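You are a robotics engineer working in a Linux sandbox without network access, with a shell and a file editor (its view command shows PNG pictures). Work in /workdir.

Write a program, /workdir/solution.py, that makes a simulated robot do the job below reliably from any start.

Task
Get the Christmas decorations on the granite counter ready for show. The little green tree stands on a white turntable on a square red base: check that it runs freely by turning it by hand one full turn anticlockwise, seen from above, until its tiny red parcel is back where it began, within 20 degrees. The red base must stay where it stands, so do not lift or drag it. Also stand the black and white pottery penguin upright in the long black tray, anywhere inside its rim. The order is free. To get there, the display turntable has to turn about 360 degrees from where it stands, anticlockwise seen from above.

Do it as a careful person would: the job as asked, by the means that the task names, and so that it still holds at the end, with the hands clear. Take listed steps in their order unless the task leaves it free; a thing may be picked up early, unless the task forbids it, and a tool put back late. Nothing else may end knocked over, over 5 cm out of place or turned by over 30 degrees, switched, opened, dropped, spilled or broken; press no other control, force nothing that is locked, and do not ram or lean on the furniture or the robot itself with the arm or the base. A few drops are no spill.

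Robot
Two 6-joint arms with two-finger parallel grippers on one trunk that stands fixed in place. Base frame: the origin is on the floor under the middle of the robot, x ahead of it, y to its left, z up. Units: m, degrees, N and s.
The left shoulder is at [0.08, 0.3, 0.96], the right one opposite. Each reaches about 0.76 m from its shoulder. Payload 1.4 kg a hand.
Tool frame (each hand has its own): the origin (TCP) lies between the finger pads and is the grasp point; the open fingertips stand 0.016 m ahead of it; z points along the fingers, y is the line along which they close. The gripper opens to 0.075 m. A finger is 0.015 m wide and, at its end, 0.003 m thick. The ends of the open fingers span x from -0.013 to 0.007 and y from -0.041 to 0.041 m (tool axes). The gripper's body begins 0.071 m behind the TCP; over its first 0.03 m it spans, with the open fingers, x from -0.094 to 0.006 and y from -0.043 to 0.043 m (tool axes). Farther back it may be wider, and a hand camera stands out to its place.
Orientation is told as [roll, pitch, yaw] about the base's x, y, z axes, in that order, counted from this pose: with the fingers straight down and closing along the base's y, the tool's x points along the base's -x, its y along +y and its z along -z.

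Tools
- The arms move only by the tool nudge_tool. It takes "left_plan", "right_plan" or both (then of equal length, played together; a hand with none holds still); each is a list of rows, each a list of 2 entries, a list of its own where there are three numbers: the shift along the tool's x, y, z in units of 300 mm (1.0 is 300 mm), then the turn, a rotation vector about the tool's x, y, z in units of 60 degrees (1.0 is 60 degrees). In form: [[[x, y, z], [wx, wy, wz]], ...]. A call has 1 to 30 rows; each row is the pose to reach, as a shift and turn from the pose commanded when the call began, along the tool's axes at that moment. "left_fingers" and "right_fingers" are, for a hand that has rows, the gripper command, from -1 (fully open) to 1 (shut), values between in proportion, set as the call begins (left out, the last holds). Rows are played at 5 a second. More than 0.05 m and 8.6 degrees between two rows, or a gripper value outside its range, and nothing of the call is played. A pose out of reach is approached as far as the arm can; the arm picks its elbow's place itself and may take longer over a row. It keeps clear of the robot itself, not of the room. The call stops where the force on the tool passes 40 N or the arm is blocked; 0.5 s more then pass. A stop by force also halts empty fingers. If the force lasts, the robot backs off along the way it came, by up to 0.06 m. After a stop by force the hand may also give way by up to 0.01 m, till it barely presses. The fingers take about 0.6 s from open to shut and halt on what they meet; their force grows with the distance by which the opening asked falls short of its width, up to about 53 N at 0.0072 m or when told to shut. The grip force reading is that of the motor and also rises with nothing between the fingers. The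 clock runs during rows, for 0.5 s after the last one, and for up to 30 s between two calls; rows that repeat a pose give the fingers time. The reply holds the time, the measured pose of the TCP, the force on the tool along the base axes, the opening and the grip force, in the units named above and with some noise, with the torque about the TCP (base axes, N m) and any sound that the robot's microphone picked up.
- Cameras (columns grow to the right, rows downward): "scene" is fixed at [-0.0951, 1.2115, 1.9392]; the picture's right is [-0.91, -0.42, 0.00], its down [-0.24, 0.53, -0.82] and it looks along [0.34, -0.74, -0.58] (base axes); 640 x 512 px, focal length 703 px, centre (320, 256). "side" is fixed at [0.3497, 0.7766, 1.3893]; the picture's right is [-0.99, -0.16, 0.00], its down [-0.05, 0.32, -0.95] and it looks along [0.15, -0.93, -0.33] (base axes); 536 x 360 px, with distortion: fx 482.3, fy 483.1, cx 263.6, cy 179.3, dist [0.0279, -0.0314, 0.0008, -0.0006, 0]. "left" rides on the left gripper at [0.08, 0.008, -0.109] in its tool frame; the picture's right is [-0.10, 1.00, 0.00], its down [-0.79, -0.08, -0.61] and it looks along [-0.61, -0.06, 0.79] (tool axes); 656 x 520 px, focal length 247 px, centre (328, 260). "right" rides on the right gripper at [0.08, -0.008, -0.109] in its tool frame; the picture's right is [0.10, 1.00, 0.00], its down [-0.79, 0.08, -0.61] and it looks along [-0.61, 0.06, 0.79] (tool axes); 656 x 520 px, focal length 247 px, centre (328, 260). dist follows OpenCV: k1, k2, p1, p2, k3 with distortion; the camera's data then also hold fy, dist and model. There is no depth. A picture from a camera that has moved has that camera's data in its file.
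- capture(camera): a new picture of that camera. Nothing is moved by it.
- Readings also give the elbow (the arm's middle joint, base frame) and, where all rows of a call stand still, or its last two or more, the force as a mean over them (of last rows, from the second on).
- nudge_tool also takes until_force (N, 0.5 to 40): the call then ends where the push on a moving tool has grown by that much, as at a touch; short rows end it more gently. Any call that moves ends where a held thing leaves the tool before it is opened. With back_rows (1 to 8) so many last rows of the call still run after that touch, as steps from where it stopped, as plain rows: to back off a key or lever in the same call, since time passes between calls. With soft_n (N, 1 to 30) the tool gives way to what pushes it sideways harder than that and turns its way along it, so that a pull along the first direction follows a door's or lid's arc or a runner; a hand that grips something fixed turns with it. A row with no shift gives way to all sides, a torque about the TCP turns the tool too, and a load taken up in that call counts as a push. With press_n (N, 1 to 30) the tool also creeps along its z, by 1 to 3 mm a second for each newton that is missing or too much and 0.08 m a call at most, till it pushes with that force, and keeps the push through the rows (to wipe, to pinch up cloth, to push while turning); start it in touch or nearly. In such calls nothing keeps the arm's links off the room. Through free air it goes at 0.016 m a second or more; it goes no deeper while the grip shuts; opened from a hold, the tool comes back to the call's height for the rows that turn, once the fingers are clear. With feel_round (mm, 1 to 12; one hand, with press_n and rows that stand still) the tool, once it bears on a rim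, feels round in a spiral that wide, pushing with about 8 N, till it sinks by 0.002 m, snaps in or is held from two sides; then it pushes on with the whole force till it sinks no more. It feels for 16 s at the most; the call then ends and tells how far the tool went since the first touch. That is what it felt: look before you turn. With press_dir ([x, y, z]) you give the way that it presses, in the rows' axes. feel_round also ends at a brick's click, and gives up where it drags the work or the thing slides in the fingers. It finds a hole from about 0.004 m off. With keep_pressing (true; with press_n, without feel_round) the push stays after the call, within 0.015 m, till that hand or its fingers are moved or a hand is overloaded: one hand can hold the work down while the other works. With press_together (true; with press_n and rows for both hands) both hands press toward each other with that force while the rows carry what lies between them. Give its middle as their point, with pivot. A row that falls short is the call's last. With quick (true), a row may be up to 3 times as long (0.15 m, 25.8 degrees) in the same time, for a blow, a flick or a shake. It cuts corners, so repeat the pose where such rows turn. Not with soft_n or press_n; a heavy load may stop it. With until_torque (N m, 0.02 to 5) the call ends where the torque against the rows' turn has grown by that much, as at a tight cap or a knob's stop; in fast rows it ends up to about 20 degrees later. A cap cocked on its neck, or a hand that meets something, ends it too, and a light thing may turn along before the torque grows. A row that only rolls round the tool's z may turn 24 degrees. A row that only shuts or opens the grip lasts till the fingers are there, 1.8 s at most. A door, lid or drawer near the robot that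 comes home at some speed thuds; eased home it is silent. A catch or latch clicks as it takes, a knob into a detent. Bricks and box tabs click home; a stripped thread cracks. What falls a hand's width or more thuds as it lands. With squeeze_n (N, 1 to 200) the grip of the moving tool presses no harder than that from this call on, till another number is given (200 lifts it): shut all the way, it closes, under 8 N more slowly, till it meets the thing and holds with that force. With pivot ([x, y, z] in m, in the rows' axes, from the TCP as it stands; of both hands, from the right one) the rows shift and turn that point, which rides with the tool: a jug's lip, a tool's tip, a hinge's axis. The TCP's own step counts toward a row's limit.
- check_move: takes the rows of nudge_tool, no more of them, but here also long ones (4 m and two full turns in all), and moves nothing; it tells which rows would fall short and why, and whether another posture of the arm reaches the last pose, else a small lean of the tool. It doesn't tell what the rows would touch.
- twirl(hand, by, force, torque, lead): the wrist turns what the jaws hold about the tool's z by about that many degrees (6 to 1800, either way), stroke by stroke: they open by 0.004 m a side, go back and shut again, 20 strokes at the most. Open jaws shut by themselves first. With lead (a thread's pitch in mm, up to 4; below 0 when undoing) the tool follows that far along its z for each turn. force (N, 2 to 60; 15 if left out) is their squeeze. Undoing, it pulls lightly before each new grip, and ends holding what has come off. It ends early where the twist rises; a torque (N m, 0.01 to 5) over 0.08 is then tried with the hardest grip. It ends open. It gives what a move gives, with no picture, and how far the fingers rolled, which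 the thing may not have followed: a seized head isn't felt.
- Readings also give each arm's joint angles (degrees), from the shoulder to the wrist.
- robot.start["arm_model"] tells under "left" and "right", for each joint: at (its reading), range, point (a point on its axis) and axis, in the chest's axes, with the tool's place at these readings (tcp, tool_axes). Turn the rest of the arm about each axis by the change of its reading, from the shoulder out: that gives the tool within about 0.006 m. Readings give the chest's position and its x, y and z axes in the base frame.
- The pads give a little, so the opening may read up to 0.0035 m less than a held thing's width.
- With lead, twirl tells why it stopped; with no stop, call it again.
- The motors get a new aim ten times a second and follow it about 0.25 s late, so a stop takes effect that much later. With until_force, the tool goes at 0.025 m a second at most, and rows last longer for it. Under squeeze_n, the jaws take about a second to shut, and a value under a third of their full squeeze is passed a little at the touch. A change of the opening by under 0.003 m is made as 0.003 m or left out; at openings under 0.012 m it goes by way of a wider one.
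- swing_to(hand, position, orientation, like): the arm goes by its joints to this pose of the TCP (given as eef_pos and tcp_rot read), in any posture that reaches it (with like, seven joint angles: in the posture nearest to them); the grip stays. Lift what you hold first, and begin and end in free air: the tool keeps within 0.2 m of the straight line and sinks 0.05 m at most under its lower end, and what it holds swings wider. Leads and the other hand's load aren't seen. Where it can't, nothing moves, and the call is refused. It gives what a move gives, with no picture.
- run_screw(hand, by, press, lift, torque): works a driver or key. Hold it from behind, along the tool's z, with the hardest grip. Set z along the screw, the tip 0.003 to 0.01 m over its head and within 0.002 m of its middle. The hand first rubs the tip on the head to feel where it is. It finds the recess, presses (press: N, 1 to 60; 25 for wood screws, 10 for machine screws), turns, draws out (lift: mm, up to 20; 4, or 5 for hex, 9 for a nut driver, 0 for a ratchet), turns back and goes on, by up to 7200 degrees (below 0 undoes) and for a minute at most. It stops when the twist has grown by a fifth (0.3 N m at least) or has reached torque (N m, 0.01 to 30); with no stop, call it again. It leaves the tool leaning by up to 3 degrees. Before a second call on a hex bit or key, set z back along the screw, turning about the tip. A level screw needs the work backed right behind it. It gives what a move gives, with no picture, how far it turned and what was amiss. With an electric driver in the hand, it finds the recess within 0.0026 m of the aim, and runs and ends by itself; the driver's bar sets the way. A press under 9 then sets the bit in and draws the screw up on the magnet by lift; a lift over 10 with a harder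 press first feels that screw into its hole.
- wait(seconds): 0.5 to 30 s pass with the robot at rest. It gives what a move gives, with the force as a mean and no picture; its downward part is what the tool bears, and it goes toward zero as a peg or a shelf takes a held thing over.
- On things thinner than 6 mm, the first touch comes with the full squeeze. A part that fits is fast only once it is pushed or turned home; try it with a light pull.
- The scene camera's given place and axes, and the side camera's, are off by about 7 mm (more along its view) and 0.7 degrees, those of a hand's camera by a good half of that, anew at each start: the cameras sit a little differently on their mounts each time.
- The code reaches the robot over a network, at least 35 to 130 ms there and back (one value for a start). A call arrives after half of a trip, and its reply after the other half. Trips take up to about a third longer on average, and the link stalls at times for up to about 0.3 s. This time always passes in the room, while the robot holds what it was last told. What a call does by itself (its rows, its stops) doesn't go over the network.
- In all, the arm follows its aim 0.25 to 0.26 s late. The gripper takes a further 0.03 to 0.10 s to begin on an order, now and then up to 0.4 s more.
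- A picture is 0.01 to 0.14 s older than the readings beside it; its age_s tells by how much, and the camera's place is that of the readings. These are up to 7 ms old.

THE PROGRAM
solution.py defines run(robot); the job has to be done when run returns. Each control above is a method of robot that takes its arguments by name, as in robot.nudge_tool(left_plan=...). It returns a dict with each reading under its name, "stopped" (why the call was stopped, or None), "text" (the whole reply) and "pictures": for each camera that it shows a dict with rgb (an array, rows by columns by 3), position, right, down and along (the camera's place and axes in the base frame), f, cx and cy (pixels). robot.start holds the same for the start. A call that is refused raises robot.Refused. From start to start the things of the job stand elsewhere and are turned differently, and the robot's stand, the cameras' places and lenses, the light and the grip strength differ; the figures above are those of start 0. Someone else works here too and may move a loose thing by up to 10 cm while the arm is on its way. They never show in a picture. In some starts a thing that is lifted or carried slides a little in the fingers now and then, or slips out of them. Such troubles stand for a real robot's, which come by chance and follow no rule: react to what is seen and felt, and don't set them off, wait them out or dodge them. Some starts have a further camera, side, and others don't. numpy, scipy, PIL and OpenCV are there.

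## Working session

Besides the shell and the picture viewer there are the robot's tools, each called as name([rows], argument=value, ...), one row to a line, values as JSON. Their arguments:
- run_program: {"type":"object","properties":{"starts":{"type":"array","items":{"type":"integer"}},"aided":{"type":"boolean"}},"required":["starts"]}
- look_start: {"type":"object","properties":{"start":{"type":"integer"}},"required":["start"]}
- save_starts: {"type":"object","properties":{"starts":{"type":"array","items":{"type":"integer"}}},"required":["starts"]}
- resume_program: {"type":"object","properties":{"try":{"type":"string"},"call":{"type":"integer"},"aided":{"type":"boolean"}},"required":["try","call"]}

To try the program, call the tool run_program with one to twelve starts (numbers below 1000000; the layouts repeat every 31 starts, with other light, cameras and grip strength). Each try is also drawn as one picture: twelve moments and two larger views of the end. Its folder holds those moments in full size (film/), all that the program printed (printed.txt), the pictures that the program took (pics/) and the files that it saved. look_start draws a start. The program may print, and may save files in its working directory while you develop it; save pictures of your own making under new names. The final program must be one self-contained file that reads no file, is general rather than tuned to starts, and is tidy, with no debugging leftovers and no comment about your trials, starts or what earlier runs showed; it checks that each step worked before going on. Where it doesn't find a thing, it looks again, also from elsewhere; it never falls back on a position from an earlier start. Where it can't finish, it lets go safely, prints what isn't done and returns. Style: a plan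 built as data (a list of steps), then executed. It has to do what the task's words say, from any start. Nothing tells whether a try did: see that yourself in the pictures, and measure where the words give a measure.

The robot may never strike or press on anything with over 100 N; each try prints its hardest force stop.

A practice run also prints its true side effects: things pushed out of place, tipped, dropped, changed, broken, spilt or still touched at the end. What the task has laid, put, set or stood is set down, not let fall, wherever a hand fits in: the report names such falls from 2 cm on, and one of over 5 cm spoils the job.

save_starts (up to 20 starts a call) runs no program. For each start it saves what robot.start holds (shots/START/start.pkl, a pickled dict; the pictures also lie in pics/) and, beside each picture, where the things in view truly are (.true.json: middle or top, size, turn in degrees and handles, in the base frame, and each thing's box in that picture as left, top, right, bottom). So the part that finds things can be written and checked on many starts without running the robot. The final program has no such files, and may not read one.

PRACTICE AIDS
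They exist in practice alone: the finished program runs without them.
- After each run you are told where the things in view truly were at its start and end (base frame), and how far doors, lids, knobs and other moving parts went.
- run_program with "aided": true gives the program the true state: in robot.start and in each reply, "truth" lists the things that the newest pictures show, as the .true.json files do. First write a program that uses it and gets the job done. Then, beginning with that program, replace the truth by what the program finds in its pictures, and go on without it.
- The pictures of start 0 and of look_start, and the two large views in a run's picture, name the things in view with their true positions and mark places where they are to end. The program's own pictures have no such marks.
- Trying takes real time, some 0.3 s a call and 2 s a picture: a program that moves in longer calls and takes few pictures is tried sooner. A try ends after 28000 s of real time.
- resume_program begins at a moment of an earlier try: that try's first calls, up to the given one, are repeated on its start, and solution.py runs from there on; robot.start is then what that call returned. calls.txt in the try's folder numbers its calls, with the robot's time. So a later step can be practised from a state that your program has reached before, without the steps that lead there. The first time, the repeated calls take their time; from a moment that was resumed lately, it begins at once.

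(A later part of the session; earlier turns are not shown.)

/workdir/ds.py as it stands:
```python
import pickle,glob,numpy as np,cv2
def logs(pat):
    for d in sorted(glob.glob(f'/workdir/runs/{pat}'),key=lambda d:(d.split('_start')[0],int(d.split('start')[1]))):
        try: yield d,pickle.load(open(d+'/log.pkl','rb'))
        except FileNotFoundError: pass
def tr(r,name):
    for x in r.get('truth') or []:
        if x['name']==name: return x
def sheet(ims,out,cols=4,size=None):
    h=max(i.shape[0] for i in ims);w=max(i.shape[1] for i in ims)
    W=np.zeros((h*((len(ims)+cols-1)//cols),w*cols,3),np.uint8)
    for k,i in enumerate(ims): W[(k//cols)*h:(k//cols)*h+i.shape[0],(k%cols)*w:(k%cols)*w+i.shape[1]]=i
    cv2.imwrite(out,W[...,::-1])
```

```bash
cd /workdir && cat src/e_turn.py src/f_penguin.py src/g_plan.py dev.py off.py
```

```text
# ---------------------------------------------------------------- turning the turntable

FINGERTIP = np.array([0.0065, 0, 0.0145])   # lowest corner of the shut fingers, tool frame


class Turntable:
    """Strokes the white disc round with a fingertip, which presses the base down and never lifts it."""

    RADIUS = 0.0475         # of the fingertip's track, between the tree and the disc's edge
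    HALF_ARC = 48           # the track's extent to either side of the point nearest the hand
    TOLERANCE = 6
    CREEP = 0.45            # the pressed hand gives way forward by this share of the depth

    def __init__(self, cell):
        self.cell = cell
        self.arm = self.display = self.azimuth = self.dip = None
        self.first_angle = self.first_place = None
        self.turned = 0.0
        self.depth = 0.017  # how far below the disc the soft arm is aimed, which sets the push

    def pose(self, angle, radius, height, back=0.0):
        """The tool's pose with the fingertip over the disc, at an angle from the point nearest the hand."""
        forward = self.azimuth - bearing(self.display.R[:, 0])
        R = self.display.R @ pointing(forward, self.dip)
        tip = radius * heading(forward + 180 + angle) - back * heading(forward) + (DISC_TOP + height) * UP
        return Pose(self.display.to_base(tip) - R @ FINGERTIP, R)

    def viewpoint(self):
        return self.pose(0, 0.09, 0.075)

    def look(self):
        view = self.arm.look()
        display = find(view, DISPLAY, self.display)
        if display is None:
            raise Trouble("lost sight of the tree display")
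        self.adopt(display)
        return view

    def adopt(self, display):
        """Keep the frame of the square base turned the same way from one sighting to the next."""
        before = 0 if self.display is None else bearing(self.display.R[:, 0])
        self.display = Pose(display.p, display.R @ yaw(90 * round((before - bearing(display.R[:, 0])) / 90)))

    def find_display(self):
        _, (display,) = self.cell.seek([DISPLAY], [self.cell.left, self.cell.right])
        self.adopt(display)
        arms = [self.cell.left, self.cell.right][::1 if display.p[1] > 0 else -1]
        for self.dip in (45, 38, 32):
            for self.arm in arms:
                self.azimuth = self.arm.azimuth_to(display.p)
                if self.arm.reaches(*[self.pose(a, self.RADIUS, -0.03, -0.015) for a in (-self.HALF_ARC, self.HALF_ARC)]):
                    self.cell.bring(self.arm, self.pose(0, 0.14, 0.12))
                    self.look()
                    return
        raise Trouble("the turntable is out of reach")

    def measure(self, expected=0.0):
        """Update how far the disc has turned; `expected` is the change since the last measure."""
        for pose in (self.viewpoint(), self.pose(-30, 0.1, 0.09), self.pose(30, 0.1, 0.09)):
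            self.arm.move(pose)
            angle = parcel_angle(self.look(), self.display)
            if angle is not None:
                break
        else:
            raise Trouble("can't make out the parcels")
        if self.first_angle is None:
            self.first_angle, self.first_place = angle, self.display.p
        self.turned += expected + wrap(angle - self.first_angle - self.turned - expected)

    def choose_arc(self, wanted):
        """Where a stroke begins and ends: as long as wanted and allowed, and touching down clear of the parcels."""
        way = np.sign(wanted)
        nearest = self.azimuth + 180 - bearing(self.display.R[:, 0])
        parcels = np.array([self.first_angle + self.turned + bearing(corners.mean(0)) - nearest for corners in PARCELS.values()])
        arcs = [(start, way * min(abs(wanted), self.HALF_ARC - way * start))
                for start in np.arange(-self.HALF_ARC, self.HALF_ARC + 1, 3) if np.abs(wrap(parcels - start)).min() > 30]
        start, length = max(arcs, key=lambda arc: abs(arc[1]) - 0.1 * abs(arc[0] + arc[1] / 2))
        return start, start + length

    def stroke(self, start, end):
        arm = self.arm
        arm.move(self.pose(start, self.RADIUS + 0.008, 0.028))
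        self.look()
        back = self.CREEP * self.depth
        arm.move(self.pose(start, self.RADIUS, 0.008), self.pose(start, self.RADIUS, -self.depth, back), pace=0.008)
        legs = np.linspace(start, end, int(np.ceil(abs(end - start) / 25)) + 1)
        for here, there in zip(legs, legs[1:]):
            tip = self.display.to_local(arm.tool.to_base(FINGERTIP))
            radius = np.hypot(*tip[:2])
            if abs(tip[2] - DISC_TOP) > 0.005:
                break
            back += 0.6 * (self.RADIUS - radius)
            arm.move(*[self.pose(a, self.RADIUS, -self.depth, back) for a in np.linspace(here, there, 5)[1:]])
        arm.move(self.pose(there, self.RADIUS + 0.006, 0.028), pace=0.012)

    def turn_round(self):
        self.measure()
        for _ in range(16):
            remaining = 360 - self.turned
            if abs(remaining) < self.TOLERANCE:
                return
            start, end = self.choose_arc(remaining)
            before = self.turned
            self.stroke(start, end)
            self.measure(0.6 * (end - start))
            if (self.turned - before) / (end - start) < 0.5:
                self.depth = min(self.depth + 0.004, 0.029)
        raise Trouble(f"the turntable has turned by {self.turned:.0f} degrees")

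    def check(self):
        self.measure()
        if abs(360 - self.turned) > 2 * self.TOLERANCE:
            raise Trouble(f"the turntable has turned by {self.turned:.0f} degrees")
        shift = np.linalg.norm((self.display.p - self.first_place)[:2])
        print(f"The turntable has turned by {self.turned:.0f} degrees; its base is {1000 * shift:.0f} mm from where it stood.")

    def withdraw(self):
        if self.arm in self.cell.raised:
            self.arm.move(self.arm.aim.shifted(0.04 * UP - 0.03 * heading(self.azimuth)))
            self.cell.park(self.arm)


# ---------------------------------------------------------------- moving the penguin

GRIP_POINT = np.array([-0.001, 0, 0.003])   # where the middle of the head belongs, tool frame
HAND_BALLS = np.array([[-0.02, 0.04, -0.045, 0.03], [-0.02, -0.04, -0.045, 0.03], [-0.045, 0, -0.09, 0.06],
                       [-0.045, 0, -0.16, 0.05], [-0.045, 0, -0.23, 0.05], [0.08, 0, -0.109, 0.02]])  # middle, radius


def standing_on(view, penguin, plane, height):
    """The penguin fitted anew as standing at a height in the plane's frame, which fixes its range."""
    eye, head = plane.to_local(view.camera.p), plane.to_local(penguin.to_base(HEAD))
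    foot = eye + (head - eye) * (height + HEAD[2] - eye[2]) / (head[2] - eye[2]) - HEAD
    guess = Pose(plane.to_base(foot), plane.R @ yaw(bearing(plane.R.T @ penguin.R[:, 0])))
    return fit(view, PENGUIN, guess, (4, 3, 2, 2), shift=(0.02, 0.02, 0.001), lean=1).pose


class Penguin:
    """Takes the penguin by its head, carries it low over the rim and sets it down in the tray."""

    OPENING = 0.052         # little more than the head, as the penguin may stand close to a post
    SQUEEZE = 25
    CARRY_HEIGHT = 0.036

    def __init__(self, cell):
        self.cell = cell
        self.arm = self.azimuth = None
        self.penguin = self.tray = self.display = None
        self.in_hand = self.counter = self.goal = None

    def grasp(self, arm, azimuth):
        """The steepest grasp from that azimuth that leaves the arm a little reach to spare, or None."""
        head = self.penguin.to_base(HEAD)
        for dip in range(30, 3, -2):
            R = pointing(azimuth, dip)
            pose = Pose(head - R @ GRIP_POINT, R)
            if arm.reaches(pose.shifted(np.interp(dip, [10, 20], [0.002, 0.01]) * heading(arm.azimuth_to(head)))):
                return pose
        return None

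    def clearance(self, pose):
        """The least gap between the hand and the tree display on the way in to this pose."""
        if self.display is None:
            return 1.0
        middles = self.display.to_local(np.vstack([pose.to_base(HAND_BALLS[:, :3] - [0, 0, back]) for back in (0, 0.05, 0.1)]))
        radii = np.tile(HAND_BALLS[:, 3], 3)
        girth = np.interp(middles[:, 2] - radii, [0.05, 0.07, 0.16, 0.2], [0.085, 0.035, 0, -0.1])
        return (np.hypot(*middles[:, :2].T) - radii - girth).min()

    def choose_grasp(self):
        options = []
        for arm in (self.cell.right, self.cell.left):
            for azimuth in arm.azimuth_to(self.penguin.p) + np.array([0, -10, 10, -20, 20, -35, 35]):
                pose = self.grasp(arm, azimuth)
                if pose is not None and self.clearance(pose) > 0.015:
                    dip = np.degrees(np.arcsin(-pose.R[2, 2]))
                    options.append((min(dip, 20) + 0.3 * dip - 0.25 * abs(azimuth) + 2 * (arm in self.cell.raised), arm, azimuth))
        if not options:
            raise Trouble("the penguin is out of reach")
        _, self.arm, self.azimuth = max(options, key=lambda option: option[0])

    def survey(self):
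        view, (penguin, self.tray) = self.cell.seek([PENGUIN, TRAY], [self.cell.right, self.cell.left])
        self.penguin, self.display = standing_on(view, penguin, self.tray, 0), find(view, DISPLAY)
        self.choose_grasp()
        middle = (self.tray.p + self.place()) / 2
        azimuth = 0.6 * self.arm.azimuth_to(middle)
        self.cell.bring(self.arm, Pose(middle - 0.16 * heading(azimuth) + 0.22 * UP, pointing(azimuth, 45)))
        view = self.arm.look()
        penguin, self.tray = find(view, PENGUIN), find(view, TRAY)
        if penguin is None or self.tray is None:
            raise Trouble("lost sight of the penguin or the tray")
        self.penguin = standing_on(view, penguin, self.tray, 0)

    def place(self):
        """The point on the tray's middle line nearest the penguin, well clear of the ends."""
        return self.tray.to_base([np.clip(self.tray.to_local(self.penguin.p)[0], -0.11, 0.11), 0, TRAY_FLOOR])

    def reach(self):
        arm, lag = self.arm, np.zeros(3)
        way = self.place() - self.penguin.p
        for back, above in ((0.10, 0.02), (0.065, 0), (0.04, 0), (0, 0), (0, 0), (0, 0)):
            pose = self.grasp(arm, self.azimuth)
            if pose is None:
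                raise Trouble("the penguin is out of reach")
            arm.move(pose.shifted(above * UP - back * pose.R[:, 2] - lag), opening=self.OPENING, pace=0.03 if above else 0.01)
            lag = arm.lag
            penguin = find(arm.look(), PENGUIN, self.penguin)
            if penguin is None or np.linalg.norm(penguin.to_base(HEAD) - self.penguin.to_base(HEAD)) > 0.03:
                raise Trouble("the penguin is no longer where it stood")
            self.penguin = penguin
            if np.all(np.abs(arm.tool.to_local(penguin.to_base(HEAD)) - GRIP_POINT) < [0.004, 0.004, 0.005]):
                self.goal = penguin.p + way
                return
        raise Trouble("can't get the fingers round the penguin's head")

    def look_at_load(self):
        tool = self.arm.tool
        if self.arm.opening < 0.025:
            raise Trouble("the penguin is not in the fingers")
        penguin = find(self.arm.look(), PENGUIN, Pose(tool.to_base(self.in_hand.p), tool.R @ self.in_hand.R))
        if penguin is None:
            raise Trouble("can't see the penguin in the fingers")
        self.penguin, self.in_hand = penguin, Pose(tool.to_local(penguin.p), tool.R.T @ penguin.R)

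    def grip(self):
        tool = self.arm.tool
        self.in_hand = Pose(tool.to_local(self.penguin.p), tool.R.T @ self.penguin.R)
        self.arm.set_fingers(0, squeeze_n=self.SQUEEZE)
        self.look_at_load()
        self.counter = self.penguin.p[2]

    def lift(self):
        for _ in range(3):
            self.arm.move(self.arm.aim.shifted((self.counter + self.CARRY_HEIGHT - self.penguin.p[2]) * UP), pace=0.012)
            self.look_at_load()
            if self.penguin.p[2] - self.counter > self.CARRY_HEIGHT - 0.005:
                return
        raise Trouble("the penguin doesn't come up")

    def carry(self):
        for _ in range(3):
            self.arm.move(self.arm.aim.shifted((self.goal - self.penguin.p) * [1, 1, 0]), pace=0.015)
            self.look_at_load()
            if np.linalg.norm((self.goal - self.penguin.p)[:2]) < 0.006:
                return
        raise Trouble("can't bring the penguin over the tray")

    def set_down(self):
        arm = self.arm
        arm.move(arm.aim.shifted((self.counter + TRAY_FLOOR - self.penguin.p[2]) * UP), pace=0.008)
        pressed = 0.0
        for _ in range(10):
            height = arm.tool.p[2]
            arm.move(arm.aim.shifted(-0.005 * UP))
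            pressed = pressed + 0.005 if height - arm.tool.p[2] < 0.0015 else 0.0
            if pressed > 0.008:
                arm.move(arm.aim.shifted(pressed * UP))
                self.look_at_load()
                return
        raise Trouble("the penguin doesn't come to rest on the tray")

    def let_go(self):
        if self.arm in self.cell.raised:
            arm = self.arm
            arm.set_fingers(FULL_OPENING)
            arm.move(arm.aim.shifted(0.01 * UP - 0.07 * arm.aim.R[:, 2]), pace=0.015)

    def check(self):
        view, (penguin, tray) = self.cell.seek([PENGUIN, TRAY], [self.arm])
        place = tray.to_local(standing_on(view, penguin, tray, TRAY_FLOOR).p)
        if np.any(np.abs(place[:2]) > TRAY_INSIDE - 0.02):
            raise Trouble("the penguin is not inside the rim")
        print(f"The penguin stands in the tray, {1000 * abs(place[1]):.0f} mm from its middle line.")

    def withdraw(self):
        self.let_go()
        for arm in list(self.cell.raised):
            self.cell.park(arm)


# ---------------------------------------------------------------- the plan

Job = namedtuple("Job", "goal steps back_off tries")


def make_plan(cell):
    turntable, penguin = Turntable(cell), Penguin(cell)
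    return [
        Job("turn the turntable one full turn anticlockwise",
            steps=[turntable.find_display, turntable.turn_round, turntable.check],
            back_off=turntable.withdraw, tries=3),
        Job("stand the penguin in the tray",
            steps=[penguin.survey, penguin.reach, penguin.grip, penguin.lift, penguin.carry,
                   penguin.set_down, penguin.let_go, penguin.check],
            back_off=penguin.withdraw, tries=4),
    ]


def attempt(steps):
    for step in steps:
        try:
            step()
        except Trouble as trouble:
            print(f"{step.__name__.replace('_', ' ').capitalize()}: {trouble}.")
            return False
    return True


def run(robot):
    for job in make_plan(Cell(robot)):
        for _ in range(job.tries):
            done = attempt(job.steps)
            attempt([job.back_off])
            if done:
                break
        else:
            print(f"Not done: {job.goal}.")


# ---- development logging (not part of the final program)
import pickle, builtins, traceback
np.set_printoptions(precision=4,suppress=True,linewidth=200)
_f=open('out.txt','w'); _LOG=[]; _TRUTH={}
def dbg(*a): builtins.print(*a,file=_f,flush=True)
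def print(*a): dbg('>>>',*a); builtins.print(*a)
def _step():
    return '/'.join(f.name for f in traceback.extract_stack() if f.name in dir(Turntable)+dir(Penguin)+dir(Cell) and not f.name.startswith('_'))
class _Proxy:
    def __init__(s,r): s._r=r; s.start=r.start; s.Refused=r.Refused; s.n=0
    def __getattr__(s,k):
        def call(**kw):
            r=getattr(s._r,k)(**kw); s.n+=1; s.last=r
            for t in r.get('truth') or []: _TRUTH[t['name']]=t
            return r
        return call
_play=Arm.play
def _logplay(self,poses,options):
    try: _play(self,poses,options)
    finally:
        r=self.cell.readings; h=self.side; T=self.tool; A=poses[-1]
        dbg(f"#{self.cell.robot.n} t={r['t']} {_step()} {h[0]} at {T.p} dip {np.degrees(np.arcsin(-T.R[2,2])):.0f} az {bearing(T.R[:,2]):.0f} lag {((T.p-A.p)*1000).round(1)} {np.degrees(turn_between(A.R,T.R)).round(1)} F {r[h+'_wrist_force']} w {r[h+'_width']} g {r[h+'_grasp_force']} el {r[h+'_joint angles'][3]}",r['stopped'] or '',*[l for l in r['text'].split('\n') if 'sound' in l or 'heard' in l])
Arm.play=_logplay
_look=Arm.look
def _loglook(self):
    v=_look(self); v.arm=self
    _LOG.append((_step(),self.side,dict(self.cell.readings,**self.cell.robot.last),self.cell.robot.n)); return v
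Arm.look=_loglook
_find=find
def find(view,thing,expected=None,*a,**k):
    p=_find(view,thing,expected,*a,**k); T=_TRUTH.get({'tree display':'turning tree display','penguin':'pottery penguin','tray':'long black tray'}[thing.name],{})
    s=f"    find {thing.name}: "
    if p is None: s+='NONE'
    else:
        s+=f"{p.p} tilt {np.degrees(np.arccos(p.R[2,2])):.0f} q {fit(view,thing,p,(2,)).quality:.2f} l {likeness_at(view,thing,p):.2f}"
        if thing is PENGUIN: s+=f" head in tool {((view.arm.tool.to_local(p.to_base(HEAD)))*1000).round(1)}"
    dbg(s,'| true',T.get('centre'),T.get('yaw'),T.get('tilt')); return p
_measure=Turntable.measure
def _logmeasure(self,*a):
    _measure(self,*a); dbg(f"    TURNED {self.turned:.1f} true",_TRUTH.get('display turntable',{}).get('now'),'depth',self.depth)
Turntable.measure=_logmeasure
_move=Arm.move
_run=run
def run(robot):
    pickle.dump(robot.start,open('start.pkl','wb'))
    try: _run(_Proxy(robot))
    finally: pickle.dump(_LOG,open('log.pkl','wb'))
_init=Turntable.__init__
def _loginit(self,cell): _init(self,cell); cell.tt=self
Turntable.__init__=_loginit
def _logmove(self,*a,**k):
    _move(self,*a,**k)
    if _step().endswith('stroke'):
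        tt=self.cell.tt; tip=tt.display.to_local(self.tool.to_base(FINGERTIP)); dbg(f"      tip r {np.hypot(*tip[:2])*1000:.1f} a {wrap(bearing(tip)+bearing(tt.display.R[:,0])-tt.azimuth-180):.0f} h {(tip[2]-DISC_TOP)*1000:.1f}")
Arm.move=_logmove
import sys,time
from ds import *
exec(''.join(open(f'/workdir/src/{n}.py').read() for n in('a_geometry','b_things','c_vision')))
np.set_printoptions(precision=4,suppress=True,linewidth=170)
def toolpose(r,h): return Pose(np.array(r[h+'_eef_pos']),tool_axes(r[h+'_tcp_rot']))
def cals(st): return {h:calibrate(st['pictures'][h],toolpose(st,h),st[h+'_width']) for h in('left','right')}
def mkview(r,h,cal):
    T=toolpose(r,h); w=r[h+'_width']; f=FINGER+[0,w/2,0]
    v=View(r['pictures'][h],Pose(T.to_base(cal.p),T.R@cal.R),[T.to_base(s) for s in(f,f*[1,-1,1],GRIPPER_BODY)]); v.tool=T; return v
def draw(v,items,size=400,pad=25,full=False):
    U=[v.project(p.to_base(s)) for th,p in items if p is not None for _,s,_ in outline(v,th,p)]
    U=np.vstack(U) if U else np.array([[0,0],[656,520.]])
    c=(U.min(0)+U.max(0))/2; h=(U.max(0)-U.min(0)).max()/2+pad
    if full: c=np.array([328,260]);h=328
    k=size/2/h
    im=cv2.warpAffine(v.rgb,np.array([[k,0,size/2-k*c[0]],[0,k,size/2-k*c[1]]]),(size,size),flags=cv2.INTER_LINEAR)
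    im=(255*(np.clip(im,0,255)/255)**.7).astype(np.uint8)
    for u in U: cv2.circle(im,tuple(np.round((u-c)*k+size/2).astype(int)),1 if k>1.5 else 0,(0,255,255),-1)
    return np.ascontiguousarray(im[::-1,::-1])
NAMES={'tree display':'turning tree display','penguin':'pottery penguin','tray':'long black tray'}
```

```bash
cd /workdir && tail -n +12 off.py; ls runs; ls runs/006* | head -50; cat geo.py; cat shots/0/pics/*left.true.json | head -80
```

```text
    U=np.vstack(U) if U else np.array([[0,0],[656,520.]])
    c=(U.min(0)+U.max(0))/2; h=(U.max(0)-U.min(0)).max()/2+pad
    if full: c=np.array([328,260]);h=328
    k=size/2/h
    im=cv2.warpAffine(v.rgb,np.array([[k,0,size/2-k*c[0]],[0,k,size/2-k*c[1]]]),(size,size),flags=cv2.INTER_LINEAR)
    im=(255*(np.clip(im,0,255)/255)**.7).astype(np.uint8)
    for u in U: cv2.circle(im,tuple(np.round((u-c)*k+size/2).astype(int)),1 if k>1.5 else 0,(0,255,255),-1)
    return np.ascontiguousarray(im[::-1,::-1])
NAMES={'tree display':'turning tree display','penguin':'pottery penguin','tray':'long black tray'}
003_start0
004_start1
004_start11
004_start13
004_start14
004_start16
004_start20
004_start26
004_start3
004_start30
004_start5
004_start7
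004_start8
005_start1
006_start1
006_start11
006_start16
006_start26
runs/006_start1:
calls.txt
film
film.png
log.pkl
out.txt
pics
printed.txt
solution.py
start.pkl

runs/006_start11:
calls.txt
film
film.png
log.pkl
out.txt
pics
printed.txt
solution.py
start.pkl

runs/006_start16:
calls.txt
film
film.png
log.pkl
out.txt
pics
printed.txt
solution.py
start.pkl

runs/006_start26:
calls.txt
film
film.png
log.pkl
out.txt
pics
printed.txt
solution.py
start.pkl
import pickle, numpy as np, cv2, json, glob
def load(s): return pickle.load(open(f'shots/{s}/start.pkl','rb'))
def truth(s):
    T={}
    for f in glob.glob(f'shots/{s}/pics/*.true.json'):
        for t in json.load(open(f))['things']: T[t['name']]=t
    return T
def ray(p,u,v):
    d=np.array(p['along'])+np.array(p['right'])*(u-p['cx'])/p['f']+np.array(p['down'])*(v-p['cy'])/p.get('fy',p['f'])
    return np.array(p['position']),d/np.linalg.norm(d)
def onplane(p,u,v,val,ax=2):
    o,d=ray(p,u,v); return o+d*(val-o[ax])/d[ax]
def proj(p,X):
    X=np.asarray(X,float)-p['position']; z=X@np.array(p['along'])
    return np.stack([p['cx']+p['f']*(X@np.array(p['right']))/z,p['cy']+p.get('fy',p['f'])*(X@np.array(p['down']))/z],-1)
def grid(img,k=2,step=50):
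    im=cv2.resize(img,None,fx=k,fy=k,interpolation=cv2.INTER_CUBIC)
    for x in range(0,img.shape[1],step):
        cv2.line(im,(x*k,0),(x*k,im.shape[0]),(0,255,255),1); cv2.putText(im,str(x),(x*k+2,12),0,0.4,(255,255,255))
    for y in range(0,img.shape[0],step):
        cv2.line(im,(0,y*k),(im.shape[1],y*k),(0,255,255),1); cv2.putText(im,str(y),(2,y*k+12),0,0.4,(255,255,255))
    return im
{"time_s": 0.0, "things": [{"name": "display turntable", "centre": [0.55, 0.167, 1.014], "moves": "turns", "axis": [0.0, 0.0, 1.0], "pivot": [0.55, 0.168, 0.933], "now": 0.0, "shut_open": [0.0, 360.0]}, {"name": "pottery penguin", "centre": [0.682, -0.059, 0.994], "size": [0.082, 0.067, 0.121], "yaw": 82.0, "tilt": 0, "foot_top_z": [0.934, 1.055]}, {"name": "black tray", "top": [0.546, -0.133, 0.938], "size": [0.386, 0.106], "yaw": 88.0}, {"name": "turning display switch", "centre": [0.545, 0.231, 0.958], "handles": [[0.545, 0.233, 0.958]], "moves": "slides", "axis": [1.0, 0.0, 0.0], "now": 0.0, "shut_open": [0.0, 0.01]}, {"name": "turning tree display", "centre": [0.55, 0.168, 0.959], "size": [0.12, 0.12, 0.05], "yaw": -90.0, "tilt": 0, "foot_top_z": [0.934, 0.984], "box": [125, 466, 263, 520]}, {"name": "left stocking holder", "centre": [0.245, -0.59, 0.893], "size": [0.08, 0.125, 0.078], "yaw": -90.0, "tilt": 0, "foot_top_z": [0.854, 0.932]}, {"name": "long black tray", "centre": [0.546, -0.133, 0.945], "size": [0.4, 0.12, 0.022], "yaw": 88.0, "tilt": 0, "foot_top_z": [0.934, 0.956], "box": [0, 471, 141, 520]}, {"name": "stocking loop", "centre": [0.21, -0.591, 0.844], "size": [0.046, 0.004, 0.046], "yaw": -91.0, "tilt": 6, "foot_top_z": [0.819, 0.869]}, {"name": "tall cookie tin", "centre": [0.6, 0.413, 1.048], "size": [0.076, 0.076, 0.228], "yaw": -90.0, "tilt": 0, "foot_top_z":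 [0.934, 1.162], "box": [431, 482, 518, 520]}, {"name": "cookie tin lid", "centre": [0.6, 0.413, 1.155], "size": [0.084, 0.082, 0.02], "yaw": -90.0, "tilt": 0, "foot_top_z": [1.145, 1.165]}, {"name": "near cupboard left door", "centre": [0.493, 0.348, 0.509], "handles": [[0.453, 0.121, 0.765]], "moves": "turns", "axis": [0.0, 0.0, -1.0], "pivot": [0.482, 0.605, 0.15], "now": 0.0, "shut_open": [0.0, 88.0], "box": [169, 157, 656, 394]}, {"name": "left christmas stocking", "centre": [0.212, -0.588, 0.558], "corners": [[0.251, -0.489, 0.485], [0.236, -0.496, 0.485], [0.159, -0.688, 0.745], [0.183, -0.697, 0.745]], "top_z": 0.821, "own_corners": [[0.249, -0.492, 0.457], [0.196, -0.63, 0.342], [0.167, -0.702, 0.735], [0.212, -0.588, 0.821]], "lies_open": 0.2}, {"name": "near cupboard right door", "centre": [0.493, -0.17, 0.509], "handles": [[0.453, 0.055, 0.765]], "moves": "turns", "axis": [0.0, 0.0, 1.0], "pivot": [0.482, -0.425, 0.15], "now": 0.0, "shut_open": [0.0, 88.0], "box": [0, 176, 277, 402]}]}
```

View /workdir/start0/pics/000_scene.png

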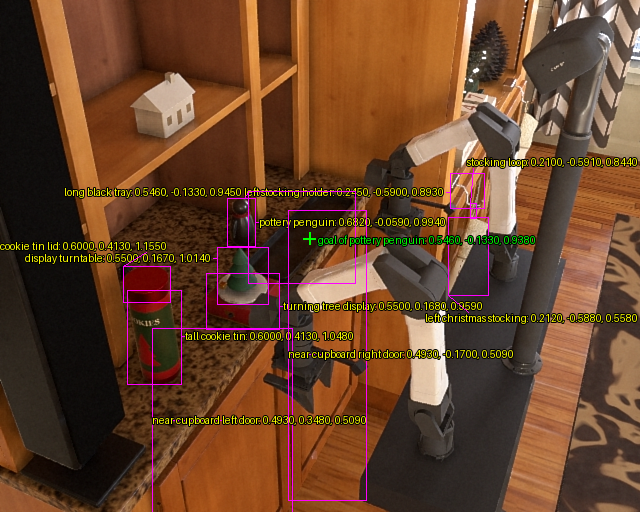

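```bash
cd /workdir && head -60 runs/006_start1/out.txt | cut -c1-220; ls runs/006_start1/pics | head -40; cat runs/006_start1/calls.txt | head -20 | cut -c1-200
```

```text
#1 t=1.8 find_display/seek/bring l at [0.3096 0.2708 0.9971] dip 81 az -0 lag [-0.4  0.8 -2.9] [ 0.   0.9 -0.3] F [-0.5, 1.5, -2.1] w 0.0 g 40.6 el 103.0 
#2 t=3.8 find_display/seek/bring l at [0.3776 0.2405 1.1445] dip 46 az -5 lag [-2.4  0.5 -5.5] [-0.   1.3  0.2] F [2.5, -0.6, 2.0] w 0.0 g 40.8 el 83.3 
    find tree display: [0.5487 0.2749 0.9292] tilt 0 q 0.97 l 1.00 | true [0.55, 0.27, 0.959] -90.0 0
#4 t=5.6 find_display/bring l at [0.401  0.2821 1.1244] dip 45 az -3 lag [-2.6 -0.4  2.3] [-0.2 -0.2  0.3] F [-0.4, -0.3, 1.5] w 0.0 g 40.4 el 89.2 
    find tree display: [0.5489 0.2738 0.929 ] tilt 0 q 0.99 l 0.90 | true [0.55, 0.27, 0.959] -90.0 0
#6 t=7.2 turn_round/measure l at [0.4522 0.279  1.0825] dip 45 az -3 lag [-2.3  0.1  5.1] [-0.1 -0.7  0.2] F [0.2, -1.6, 1.8] w 0.0 g 40.9 el 92.9 
    find tree display: [0.5497 0.2725 0.9301] tilt 0 q 0.98 l 0.70 | true [0.55, 0.27, 0.959] -90.0 0
    TURNED 0.0 true 0.0 depth 0.017
#8 t=9.0 turn_round/stroke l at [0.5037 0.3164 1.0282] dip 46 az -3 lag [-5.9 -0.  -2.5] [0.1 0.7 0.3] F [-3.3, -1.7, -2.7] w 0.0 g 40.5 el 93.3 
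      tip r 59.6 a -43 h 25.4
    find tree display: [0.551  0.2717 0.931 ] tilt 1 q 0.98 l 0.44 | true [0.55, 0.27, 0.959] -90.0 0
#10 t=11.4 turn_round/stroke l at [0.5195 0.3098 1.0032] dip 42 az -3 lag [11.2  0.3 16.3] [ 0.1 -3.6 -0.1] F [3.7, 0.4, 4.1] w 0.0 g 40.9 el 100.6 
      tip r 45.4 a -53 h -0.2
#11 t=13.1 turn_round/stroke l at [0.5071 0.2945 1.0032] dip 42 az -3 lag [12.5  0.3 16.1] [-0.1 -3.7 -0.3] F [7.4, 1.1, 4.0] w 0.0 g 40.7 el 103.9 
      tip r 44.0 a -27 h -0.4
#12 t=14.7 turn_round/stroke l at [0.5007 0.2743 1.0034] dip 42 az -3 lag [13.3 -0.9 16.2] [-0.2 -3.7 -0.2] F [2.5, 0.4, 4.1] w 0.0 g 40.9 el 105.3 
      tip r 44.4 a 0 h -0.3
#13 t=16.4 turn_round/stroke l at [0.4979 0.2554 1.0033] dip 42 az -4 lag [ 9.2 -0.4 16. ] [-0.4 -3.7 -0.2] F [-4.1, 0.8, 0.4] w 0.0 g 40.4 el 105.6 
      tip r 50.2 a 23 h -0.5
#14 t=18.0 turn_round/stroke l at [0.5096 0.2392 1.0037] dip 42 az -4 lag [ 8.5  0.  16.4] [-0.6 -3.8 -0.2] F [-3.4, 1.2, 0.8] w 0.0 g 41.0 el 102.5 
      tip r 48.6 a 46 h -0.1
#15 t=19.6 turn_round/stroke l at [0.5069 0.2359 1.0332] dip 45 az -4 lag [-1.6  1.4  1. ] [-0.1 -0.3 -0.2] F [-3.8, 0.5, -2.7] w 0.0 g 41.0 el 91.4 
      tip r 53.7 a 46 h 29.0
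#16 t=21.1 turn_round/measure l at [0.4599 0.2764 1.0754] dip 46 az -3 lag [ 3.1 -0.9 -4.1] [0.  0.3 0.4] F [1.4, -1.0, -0.8] w 0.0 g 40.7 el 91.7 
    find tree display: [0.5496 0.2723 0.9304] tilt 0 q 0.97 l 0.66 | true [0.55, 0.27, 0.959] -90.0 0
    TURNED -1.2 true -0.8 depth 0.017
#18 t=22.9 turn_round/stroke l at [0.5083 0.3161 1.0326] dip 46 az -3 lag [-1.3  0.1  1.5] [-0.   0.2  0.4] F [-2.1, -1.1, 0.2] w 0.0 g 41.0 el 91.7 
      tip r 56.4 a -47 h 29.5
    find tree display: [0.5509 0.2716 0.9307] tilt 1 q 0.98 l 0.46 | true [0.55, 0.27, 0.959] -90.0 0
#20 t=25.3 turn_round/stroke l at [0.5218 0.3107 1.0029] dip 41 az -3 lag [15.4  1.2 20.2] [ 0.2 -4.9 -0.1] F [3.7, 0.1, 5.0] w 0.0 g 40.9 el 101.8 
      tip r 44.9 a -56 h -0.1
#21 t=26.9 turn_round/stroke l at [0.5074 0.2943 1.0031] dip 41 az -3 lag [14.9  0.1 20.1] [-0.2 -4.7 -0.3] F [3.4, 0.2, 3.3] w 0.0 g 40.7 el 105.1 
      tip r 43.5 a -28 h -0.2
#22 t=28.6 turn_round/stroke l at [0.4997 0.2751 1.003 ] dip 41 az -4 lag [14.7 -0.1 19.9] [-0.4 -4.7 -0.3] F [2.9, 0.8, 3.5] w 0.0 g 41.0 el 106.8 
      tip r 45.2 a -1 h -0.4
#23 t=30.2 turn_round/stroke l at [0.4976 0.2552 1.0032] dip 41 az -4 lag [10.9 -0.6 20. ] [-0.6 -4.7 -0.2] F [-1.7, 1.1, 2.0] w 0.0 g 40.8 el 106.9 
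      tip r 50.3 a 23 h -0.3
#24 t=31.8 turn_round/stroke l at [0.5099 0.2388 1.0032] dip 41 az -4 lag [10.8 -0.3 20.1] [-0.7 -4.6 -0.1] F [-3.2, 0.9, 0.6] w 0.0 g 40.7 el 103.4 
      tip r 48.5 a 47 h -0.3
#25 t=33.7 turn_round/stroke l at [0.5073 0.235  1.0347] dip 45 az -4 lag [-1.3  0.6  2.7] [-0.1 -0.5 -0.2] F [-4.0, 0.6, -2.1] w 0.0 g 40.7 el 91.0 
      tip r 54.0 a 47 h 30.7
#26 t=35.1 turn_round/measure l at [0.4594 0.277  1.0782] dip 45 az -3 lag [ 2.4 -0.1 -1.2] [-0.  -0.1  0.4] F [0.9, -0.8, 0.7] w 0.0 g 41.0 el 91.4 
    find tree display: [0.5493 0.2726 0.9305] tilt 0 q 0.97 l 0.66 | true [0.55, 0.27, 0.959] -90.0 0
    TURNED -0.8 true -1.1 depth 0.021
#28 t=36.9 turn_round/stroke l at [0.5081 0.3162 1.0342] dip 45 az -3 lag [-1.2 -0.3  3. ] [-0.  -0.   0.4] F [-1.2, -2.0, 0.7] w 0.0 g 40.6 el 91.8 
      tip r 56.1 a -47 h 31.0
    find tree display: [0.5507 0.2715 0.9306] tilt 1 q 0.98 l 0.46 | true [0.55, 0.27, 0.959] -90.0 0
#30 t=39.6 turn_round/stroke l at [0.521  0.3103 1.0026] dip 40 az -3 lag [16.5  0.8 24. ] [ 0.3 -5.4 -0.1] F [6.4, 1.2, 5.9] w 0.0 g 40.4 el 102.7 
      tip r 44.9 a -55 h -0.2
#31 t=41.2 turn_round/stroke l at [0.5077 0.2948 1.0026] dip 40 az -3 lag [17.2  0.6 23.7] [-0.1 -5.5 -0.3] F [3.8, 1.4, 5.8] w 0.0 g 40.6 el 106.1 
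      tip r 43.2 a -29 h -0.4
#32 t=42.8 turn_round/stroke l at [0.5004 0.2748 1.0028] dip 40 az -4 lag [17.6 -0.5 23.7] [-0.4 -5.5 -0.3] F [3.0, -0.2, 4.5] w 0.0 g 40.3 el 107.6 
      tip r 44.2 a -0 h -0.4
#33 t=44.4 turn_round/stroke l at [0.4983 0.2554 1.0027] dip 40 az -4 lag [14.4 -0.5 23.5] [-0.7 -5.6 -0.2] F [-1.7, 0.8, 3.0] w 0.0 g 40.7 el 107.8 
      tip r 49.2 a 23 h -0.7
#34 t=46.1 turn_round/stroke l at [0.5091 0.2387 1.003 ] dip 40 az -4 lag [13.4 -0.6 23.9] [-0.9 -5.6 -0.2] F [-3.0, 1.7, 1.3] w 0.0 g 40.3 el 104.8 
      tip r 48.9 a 47 h -0.3
#35 t=47.9 turn_round/stroke l at [0.5071 0.2353 1.0325] dip 45 az -4 lag [-1.4  0.8  0.5] [-0.1 -0.4 -0.2] F [-3.3, 2.0, -2.5] w 0.0 g 40.7 el 91.3 
      tip r 53.9 a 46 h 28.6
#36 t=49.3 turn_round/measure l at [0.4596 0.2774 1.0765] dip 46 az -3 lag [ 2.6  0.2 -2.9] [-0.   0.1  0.3] F [2.3, -1.3, 0.8] w 0.0 g 40.6 el 91.5 
000_left.json
000_left.png
000_right.json
000_right.png
000_scene.json
000_scene.png
000_side.json
000_side.png
003_left.json
003_left.png
006_left.json
006_left.png
008_left.json
008_left.png
010_left.json
010_left.png
020_left.json
020_left.png
022_left.json
022_left.png
033_left.json
033_left.png
035_left.json
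035_left.png
045_left.json
045_left.png
048_left.json
048_left.png
058_left.json
058_left.png
060_left.json
060_left.png
070_left.json
070_left.png
073_left.json
073_left.png
083_left.json
083_left.png
085_left.json
085_left.png
1 1.8 s nudge_tool
2 3.8 s nudge_tool
3 4.0 s capture
4 5.6 s nudge_tool
5 5.7 s capture
6 7.2 s nudge_tool
7 7.3 s capture
8 9.0 s nudge_tool
9 9.1 s capture
10 11.4 s nudge_tool
11 13.1 s nudge_tool
12 14.7 s nudge_tool
13 16.4 s nudge_tool
14 18.0 s nudge_tool
15 19.6 s nudge_tool
16 21.1 s nudge_tool
17 21.2 s capture
18 22.9 s nudge_tool
19 23.0 s capture
20 25.3 s nudge_tool
```

```bash
cd /workdir && cat t3.py; cat runs/005_start1/out.txt | cut -c1-220 | head -70
```

```text
from off import *
def truepose(T,pen=False):
    R=yaw(T['yaw']); p=np.r_[T['centre'][:2],.934]
    if pen: p=p+R@[0,.0035,0]
    return Pose(p,R)
E=[]
for dd,L in logs('004_*'):
    st=pickle.load(open(dd+'/start.pkl','rb')); cal=cals(st); o=[]
    for j in (0,1):
        h=L[j][1]; v=mkview(L[j][2],h,cal[h]); p=find(v,PENGUIN); t=find(v,TRAY)
        if p is None: continue
        if t.R[1,0]>0: t=Pose(t.p,t.R@yaw(180))
        TP=truepose(tr(st,'pottery penguin'),1); TT=truepose(tr(st,'long black tray')); true=TT.to_local(TP.p)
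        e0=t.to_local(p.p)-true
        eye=t.to_local(v.camera.p); s=t.to_local(p.to_base([0,0,.0835])); k=(.0835-eye[2])/(s[2]-eye[2]); g=eye+k*(s-eye)-[0,0,.0835]
        e1=g-true
        f=fit(v,PENGUIN,Pose(t.to_base(g),t.R@yaw(bearing(t.R.T@p.R[:,0]))),(4,3,2,2),shift=(.02,.02,.001),lean=1); e2=t.to_local(f.pose.p)-true
        print(dd[-3:],j,(e0*1000).round(),(e1*1000).round(),(e2*1000).round(),np.degrees(turn_between(TT.R,t.R)).round(1))
dd,L=list(logs('005_*'))[0]
st=pickle.load(open(dd+'/start.pkl','rb')); cal=cals(st); d=None
for e in L:
    if e[1]!='left': continue
    v=mkview(e[2],'left',cal['left']); d=find(v,DISPLAY,d); d=Pose(d.p,d.R@yaw(-90*round(bearing(d.R[:,0])/90))); t0=time.time(); a=parcel_angle(v,d); T=tr(e[2],'display turntable')['now']
    print(e[0],T,a and round(wrap(a+90-T),1),round(likeness_at(v,DISPLAY,d),2),round(time.time()-t0,2),end=' | ')
 t=1.8 left at [0.3095 0.2814 0.9975] err mm [-0.5  1.4 -2.5] deg [0.  0.7 0. ] F [-1.6, 1.3, -2.5] w 0.075 g 0.1 stop None
 t=3.8 left at [0.3777 0.2505 1.146 ] err mm [-2.3  0.5 -4. ] deg [-0.1  1.  -0. ] F [1.3, 0.3, 0.9] w 0.075 g 0.0 stop None
 t=5.6 right at [ 0.298  -0.1999  0.9956] err mm [-2.   0.1 -4.4] deg [-0.2  0.9 -0.2] F [0.0, -0.3, -2.3] w 0.075 g 0.0 stop None
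 t=7.7 right at [ 0.377  -0.1708  1.1489] err mm [-3.  -0.8 -1.1] deg [ 0.2  0.4 -0.3] F [1.8, 1.0, 2.0] w 0.075 g 0.2 stop None
 t=10.0 right at [ 0.4504 -0.0014  1.1523] err mm [ 0.4 -1.4  2.3] deg [ 0.3 -0.4 -0.5] F [-6.6, -4.6, -8.1] w 0.075 g 0.1 stop None
 t=11.8 left at [0.4526 0.2767 1.0823] err mm [-1.9  0.9  5.7] deg [-0.2 -0.6  0.3] F [-0.3, -1.4, 1.4] w 0.0 g 35.8 stop None
   SEE far q 0.96 tip r 92.1 az 177.4 h 79.2 ([0.55, 0.27, 0.959], -90.0) 0.0
   WITNESS 0.93 [-2.8 19.6 28.8] [ 5.4  1.2 -1.4]
hover t=13.7 left at [0.5005 0.3173 1.0317] err mm [-3.7 -0.5 -1. ] deg [-0.1  0.4 -0.1] F [-1.3, -0.4, -0.9] w 0.0 g 35.6 stop None
   SEE hover q 0.98 tip r 64.5 az 134.4 h 28.2 ([0.55, 0.27, 0.959], -90.0) 0.0
hover t=15.3 left at [0.5125 0.3083 1.0178] err mm [-0.6  0.3  4.4] deg [ 0.1 -0.  -0.1] F [-0.3, 1.2, 2.1] w 0.0 g 35.6 stop None
   SEE hover q 0.98 tip r 51.1 az 130.7 h 14.2 ([0.55, 0.27, 0.959], -90.0) 0.0
down t=16.9 left at [0.5137 0.3068 1.0052] err mm [0.5 0.5 5.6] deg [ 0.1 -0.3  0. ] F [0.5, 1.0, 0.6] w 0.0 g 35.5 stop None
   SEE down q 0.97 tip r 49.3 az 131.1 h 1.5 ([0.55, 0.27, 0.959], -90.0) 0.0
arc t=18.7 left at [0.5036 0.2742 1.0042] err mm [6.1 1.6 4.2] deg [-0.2 -1.  -0.3] F [2.6, 0.2, 1.7] w 0.0 g 36.0 stop None
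   SEE arc 4 q 0.95 tip r 42.5 az 173.9 h 0.6 ([0.55, 0.27, 0.959], -90.0) -0.0
arc t=20.5 left at [0.5102 0.2394 1.0043] err mm [0.4 2.2 4.5] deg [-0.4 -1.1 -0.2] F [-7.1, 1.5, -3.7] w 0.0 g 35.5 stop None
   SEE arc 4 q 0.97 tip r 46.8 az 220.6 h 0.6 ([0.55, 0.27, 0.959], -90.0) -0.0
up t=22.1 left at [0.5066 0.2359 1.0291] err mm [-0.6  0.7  0.3] deg [-0.2  0.  -0.2] F [-4.7, 1.3, -2.9] w 0.0 g 35.5 stop None
   SEE up q 0.96 tip r 51.6 az 220.9 h 24.9 ([0.55, 0.27, 0.959], -90.0) -0.0
   WITNESS 0.86 [-2.3 19.1 28.8] [ 5.5  1.1 -1.5]
back t=23.7 left at [0.4736 0.2747 1.0338] err mm [ 3.3  0.9 -0.7] deg [-0.1 -0.1  0.5] F [1.0, -0.2, -0.3] w 0.0 g 35.5 stop None
hover t=25.0 left at [0.5038 0.3152 1.0345] err mm [-1.1  0.6  0.4] deg [-0.  -0.3  0.4] F [-5.1, 0.2, -3.0] w 0.0 g 35.5 stop None
   SEE hover q 0.98 tip r 60.2 az 134.2 h 30.8 ([0.55, 0.27, 0.959], -90.0) -0.0
hover t=26.6 left at [0.5123 0.3097 1.018 ] err mm [-1.   0.9  4.4] deg [ 0.1 -0.3  0.1] F [-3.2, -0.3, -0.4] w 0.0 g 35.5 stop None
   SEE hover q 0.98 tip r 52.0 az 130.0 h 14.4 ([0.55, 0.27, 0.959], -90.0) -0.0
down t=28.4 left at [0.5148 0.3085 1.0041] err mm [1.7 2.  8.5] deg [ 0.1 -1.  -0. ] F [-0.4, 0.6, 1.6] w 0.0 g 35.5 stop None
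   SEE down q 0.96 tip r 49.8 az 128.5 h 0.5 ([0.55, 0.27, 0.959], -90.0) -0.9
arc t=30.3 left at [0.504  0.2738 1.0041] err mm [6.6 1.4 8.1] deg [ 0.1 -1.9 -0.1] F [3.3, 0.4, 3.4] w 0.0 g 35.9 stop None
   SEE arc 8 q 0.93 tip r 41.7 az 174.1 h 0.6 ([0.55, 0.27, 0.959], -90.0) 16.2
arc t=32.1 left at [0.5126 0.2377 1.0041] err mm [3.1 0.6 8.3] deg [-0.3 -1.9 -0.2] F [-3.5, 1.0, 0.2] w 0.0 g 36.1 stop None
   SEE arc 8 q 0.94 tip r 45.7 az 224.1 h 0.6 ([0.55, 0.27, 0.959], -90.0) 22.2
up t=33.9 left at [0.5074 0.2351 1.0302] err mm [0.3 0.3 1.4] deg [-0.1 -0.3 -0.5] F [-3.9, 0.5, -2.0] w 0.0 g 35.7 stop None
   SEE up q 0.97 tip r 51.7 az 222.3 h 26.2 ([0.55, 0.27, 0.959], -90.0) 22.2
   WITNESS 0.84 [-1.5 19.6 28.5] [ 5.4  1.2 -1.5]
back t=35.5 left at [0.4731 0.274  1.0349] err mm [2.6 0.  0.6] deg [ 0.1 -0.4  0.4] F [-0.3, -0.7, -0.9] w 0.0 g 36.3 stop None
hover t=36.8 left at [0.5028 0.3151 1.0346] err mm [-2.3  0.3  0.7] deg [ 0.  -0.2  0.4] F [-4.3, -0.5, -1.8] w 0.0 g 35.4 stop None
   SEE hover q 0.98 tip r 61.1 az 134.5 h 31.0 ([0.55, 0.27, 0.959], -90.0) 22.2
hover t=38.4 left at [0.5121 0.3101 1.0193] err mm [-1.   1.8  5.7] deg [ 0.1 -0.4  0. ] F [-0.2, -0.4, 1.3] w 0.0 g 35.6 stop None
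   SEE hover q 1.00 tip r 52.7 az 129.7 h 15.8 ([0.55, 0.27, 0.959], -90.0) 22.2
down t=40.5 left at [0.5201 0.3074 1.0037] err mm [ 6.9  1.3 12.2] deg [ 0.1 -2.4 -0.1] F [3.5, 0.6, 3.6] w 0.0 g 35.4 stop None
   SEE down q 0.94 tip r 45.6 az 123.8 h 0.4 ([0.55, 0.27, 0.959], -90.0) 22.1
arc t=42.3 left at [0.5046 0.2756 1.0038] err mm [ 7.2  3.4 11.9] deg [ 0.5 -2.3  0.3] F [0.7, 1.0, 4.7] w 0.0 g 36.2 stop None
   SEE arc 12 q 0.95 tip r 41.6 az 170.7 h 0.6 ([0.55, 0.27, 0.959], -90.0) 49.7
arc t=44.1 left at [0.5158 0.2365 1.0038] err mm [ 6.1 -0.1 12.2] deg [-0.4 -2.9 -0.3] F [-4.4, 0.9, 0.1] w 0.0 g 35.5 stop None
   SEE arc 12 q 0.95 tip r 44.6 az 228.2 h 0.5 ([0.55, 0.27, 0.959], -90.0) 62.7
up t=45.9 left at [0.5061 0.2358 1.0266] err mm [-1.3  0.8 -2. ] deg [-0.3  0.1 -0.4] F [-4.8, 1.2, -4.0] w 0.0 g 36.1 stop None
   SEE up q 0.98 tip r 52.1 az 220.8 h 22.2 ([0.55, 0.27, 0.959], -90.0) 62.7
   WITNESS 0.85 [-2.3 18.8 29. ] [ 5.3  1.3 -1.5]
back t=47.6 left at [0.4746 0.2737 1.0347] err mm [ 4.5 -0.2  0.2] deg [ 0.1 -0.4  0.3] F [6.2, -0.6, 1.6] w 0.0 g 35.8 stop None
hover t=48.8 left at [0.5033 0.3164 1.0356] err mm [-1.3  1.7  1.3] deg [ 0.2 -0.3  0.4] F [-4.5, -0.4, -2.4] w 0.0 g 35.4 stop None
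   SEE hover q 0.97 tip r 61.8 az 133.4 h 32.1 ([0.55, 0.27, 0.959], -90.0) 62.7
hover t=50.4 left at [0.5126 0.3095 1.0178] err mm [-0.7  1.1  4.3] deg [ 0.1 -0.6 -0.2] F [-5.5, 0.5, -0.6] w 0.0 g 35.8 stop None
   SEE hover q 0.99 tip r 51.7 az 129.6 h 14.6 ([0.55, 0.27, 0.959], -90.0) 62.7
down t=52.6 left at [0.5204 0.3064 1.0035] err mm [ 7.4  0.2 16.2] deg [ 0.1 -3.  -0.2] F [2.0, 1.5, 3.0] w 0.0 g 35.7 stop None
   SEE down q 0.96 tip r 44.3 az 124.3 h 0.5 ([0.55, 0.27, 0.959], -90.0) 61.7
arc t=54.5 left at [0.5067 0.2822 1.0034] err mm [ 9.2  9.7 15.6] deg [ 1.2 -3.3  1.4] F [1.0, 1.8, 5.1] w 0.0 g 35.6 stop None
   SEE arc 16 q 0.91 tip r 41.3 az 159.8 h 0.6 ([0.55, 0.27, 0.959], -90.0) 92.9
arc t=56.3 left at [0.5179 0.2356 1.0034] err mm [ 8.2 -0.3 15.9] deg [-0.5 -3.7 -0.3] F [-3.8, 1.2, 0.5] w 0.0 g 35.8 stop None
   SEE arc 16 q 0.87 tip r 44.0 az 230.4 h 0.5 ([0.551, 0.27, 0.959], -90.0) 143.4
up t=58.3 left at [0.5074 0.2341 1.0283] err mm [-0.7 -0.4 -0.1] deg [-0.  -0.3 -0.4] F [-4.9, 1.4, -2.3] w 0.0 g 35.5 stop None
   SEE up q 0.98 tip r 52.9 az 222.4 h 24.0 ([0.551, 0.27, 0.959], -90.0) 143.4
   WITNESS 0.87 [-1.9 18.5 28.7] [ 5.4  1.2 -1.6]
back t=59.9 left at [0.4748 0.2733 1.0353] err mm [ 3.5 -0.6  0.8] deg [ 0.2 -0.5  0.5] F [3.8, -1.1, 2.2] w 0.0 g 35.9 stop None
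hover t=61.2 left at [0.5033 0.3141 1.0331] err mm [-2.6 -0.6 -1. ] deg [-0.  -0.2  0.4] F [-4.0, -1.7, -1.3] w 0.0 g 35.4 stop None
   SEE hover q 0.97 tip r 60.1 az 135.7 h 29.8 ([0.551, 0.27, 0.959], -90.0) 143.4
hover t=62.9 left at [0.5131 0.3104 1.0189] err mm [-0.7  1.5  5.6] deg [-0.1 -0.7 -0.2] F [0.9, 1.1, 2.7] w 0.0 g 35.5 stop None
   SEE hover q 0.99 tip r 52.7 az 129.3 h 15.3 ([0.551, 0.27, 0.959], -90.0) 143.4
down t=64.6 left at [0.5154 0.3077 1.0038] err mm [1.5 1.5 8.1] deg [ 0.  -1.2 -0.1] F [0.4, 1.1, 2.6] w 0.0 g 35.9 stop None
   SEE down q 0.96 tip r 49.5 az 128.9 h 0.6 ([0.551, 0.27, 0.959], -90.0) 142.7
```

```bash
cd /workdir && python -c "
import cv2,numpy as np
ims=[cv2.imread(f'runs/006_start1/pics/{n}_left.png')[::-1,::-1] for n in ('006','008','010')]
im=np.hstack([cv2.resize(i[60:420,150:510],None,fx=1.6,fy=1.6,interpolation=cv2.INTER_CUBIC) for i in ims])
im=(255*(im/255.)**.7).astype(np.uint8)
cv2.imwrite('pics/a.png',im)"
```

```text
(no output)
```

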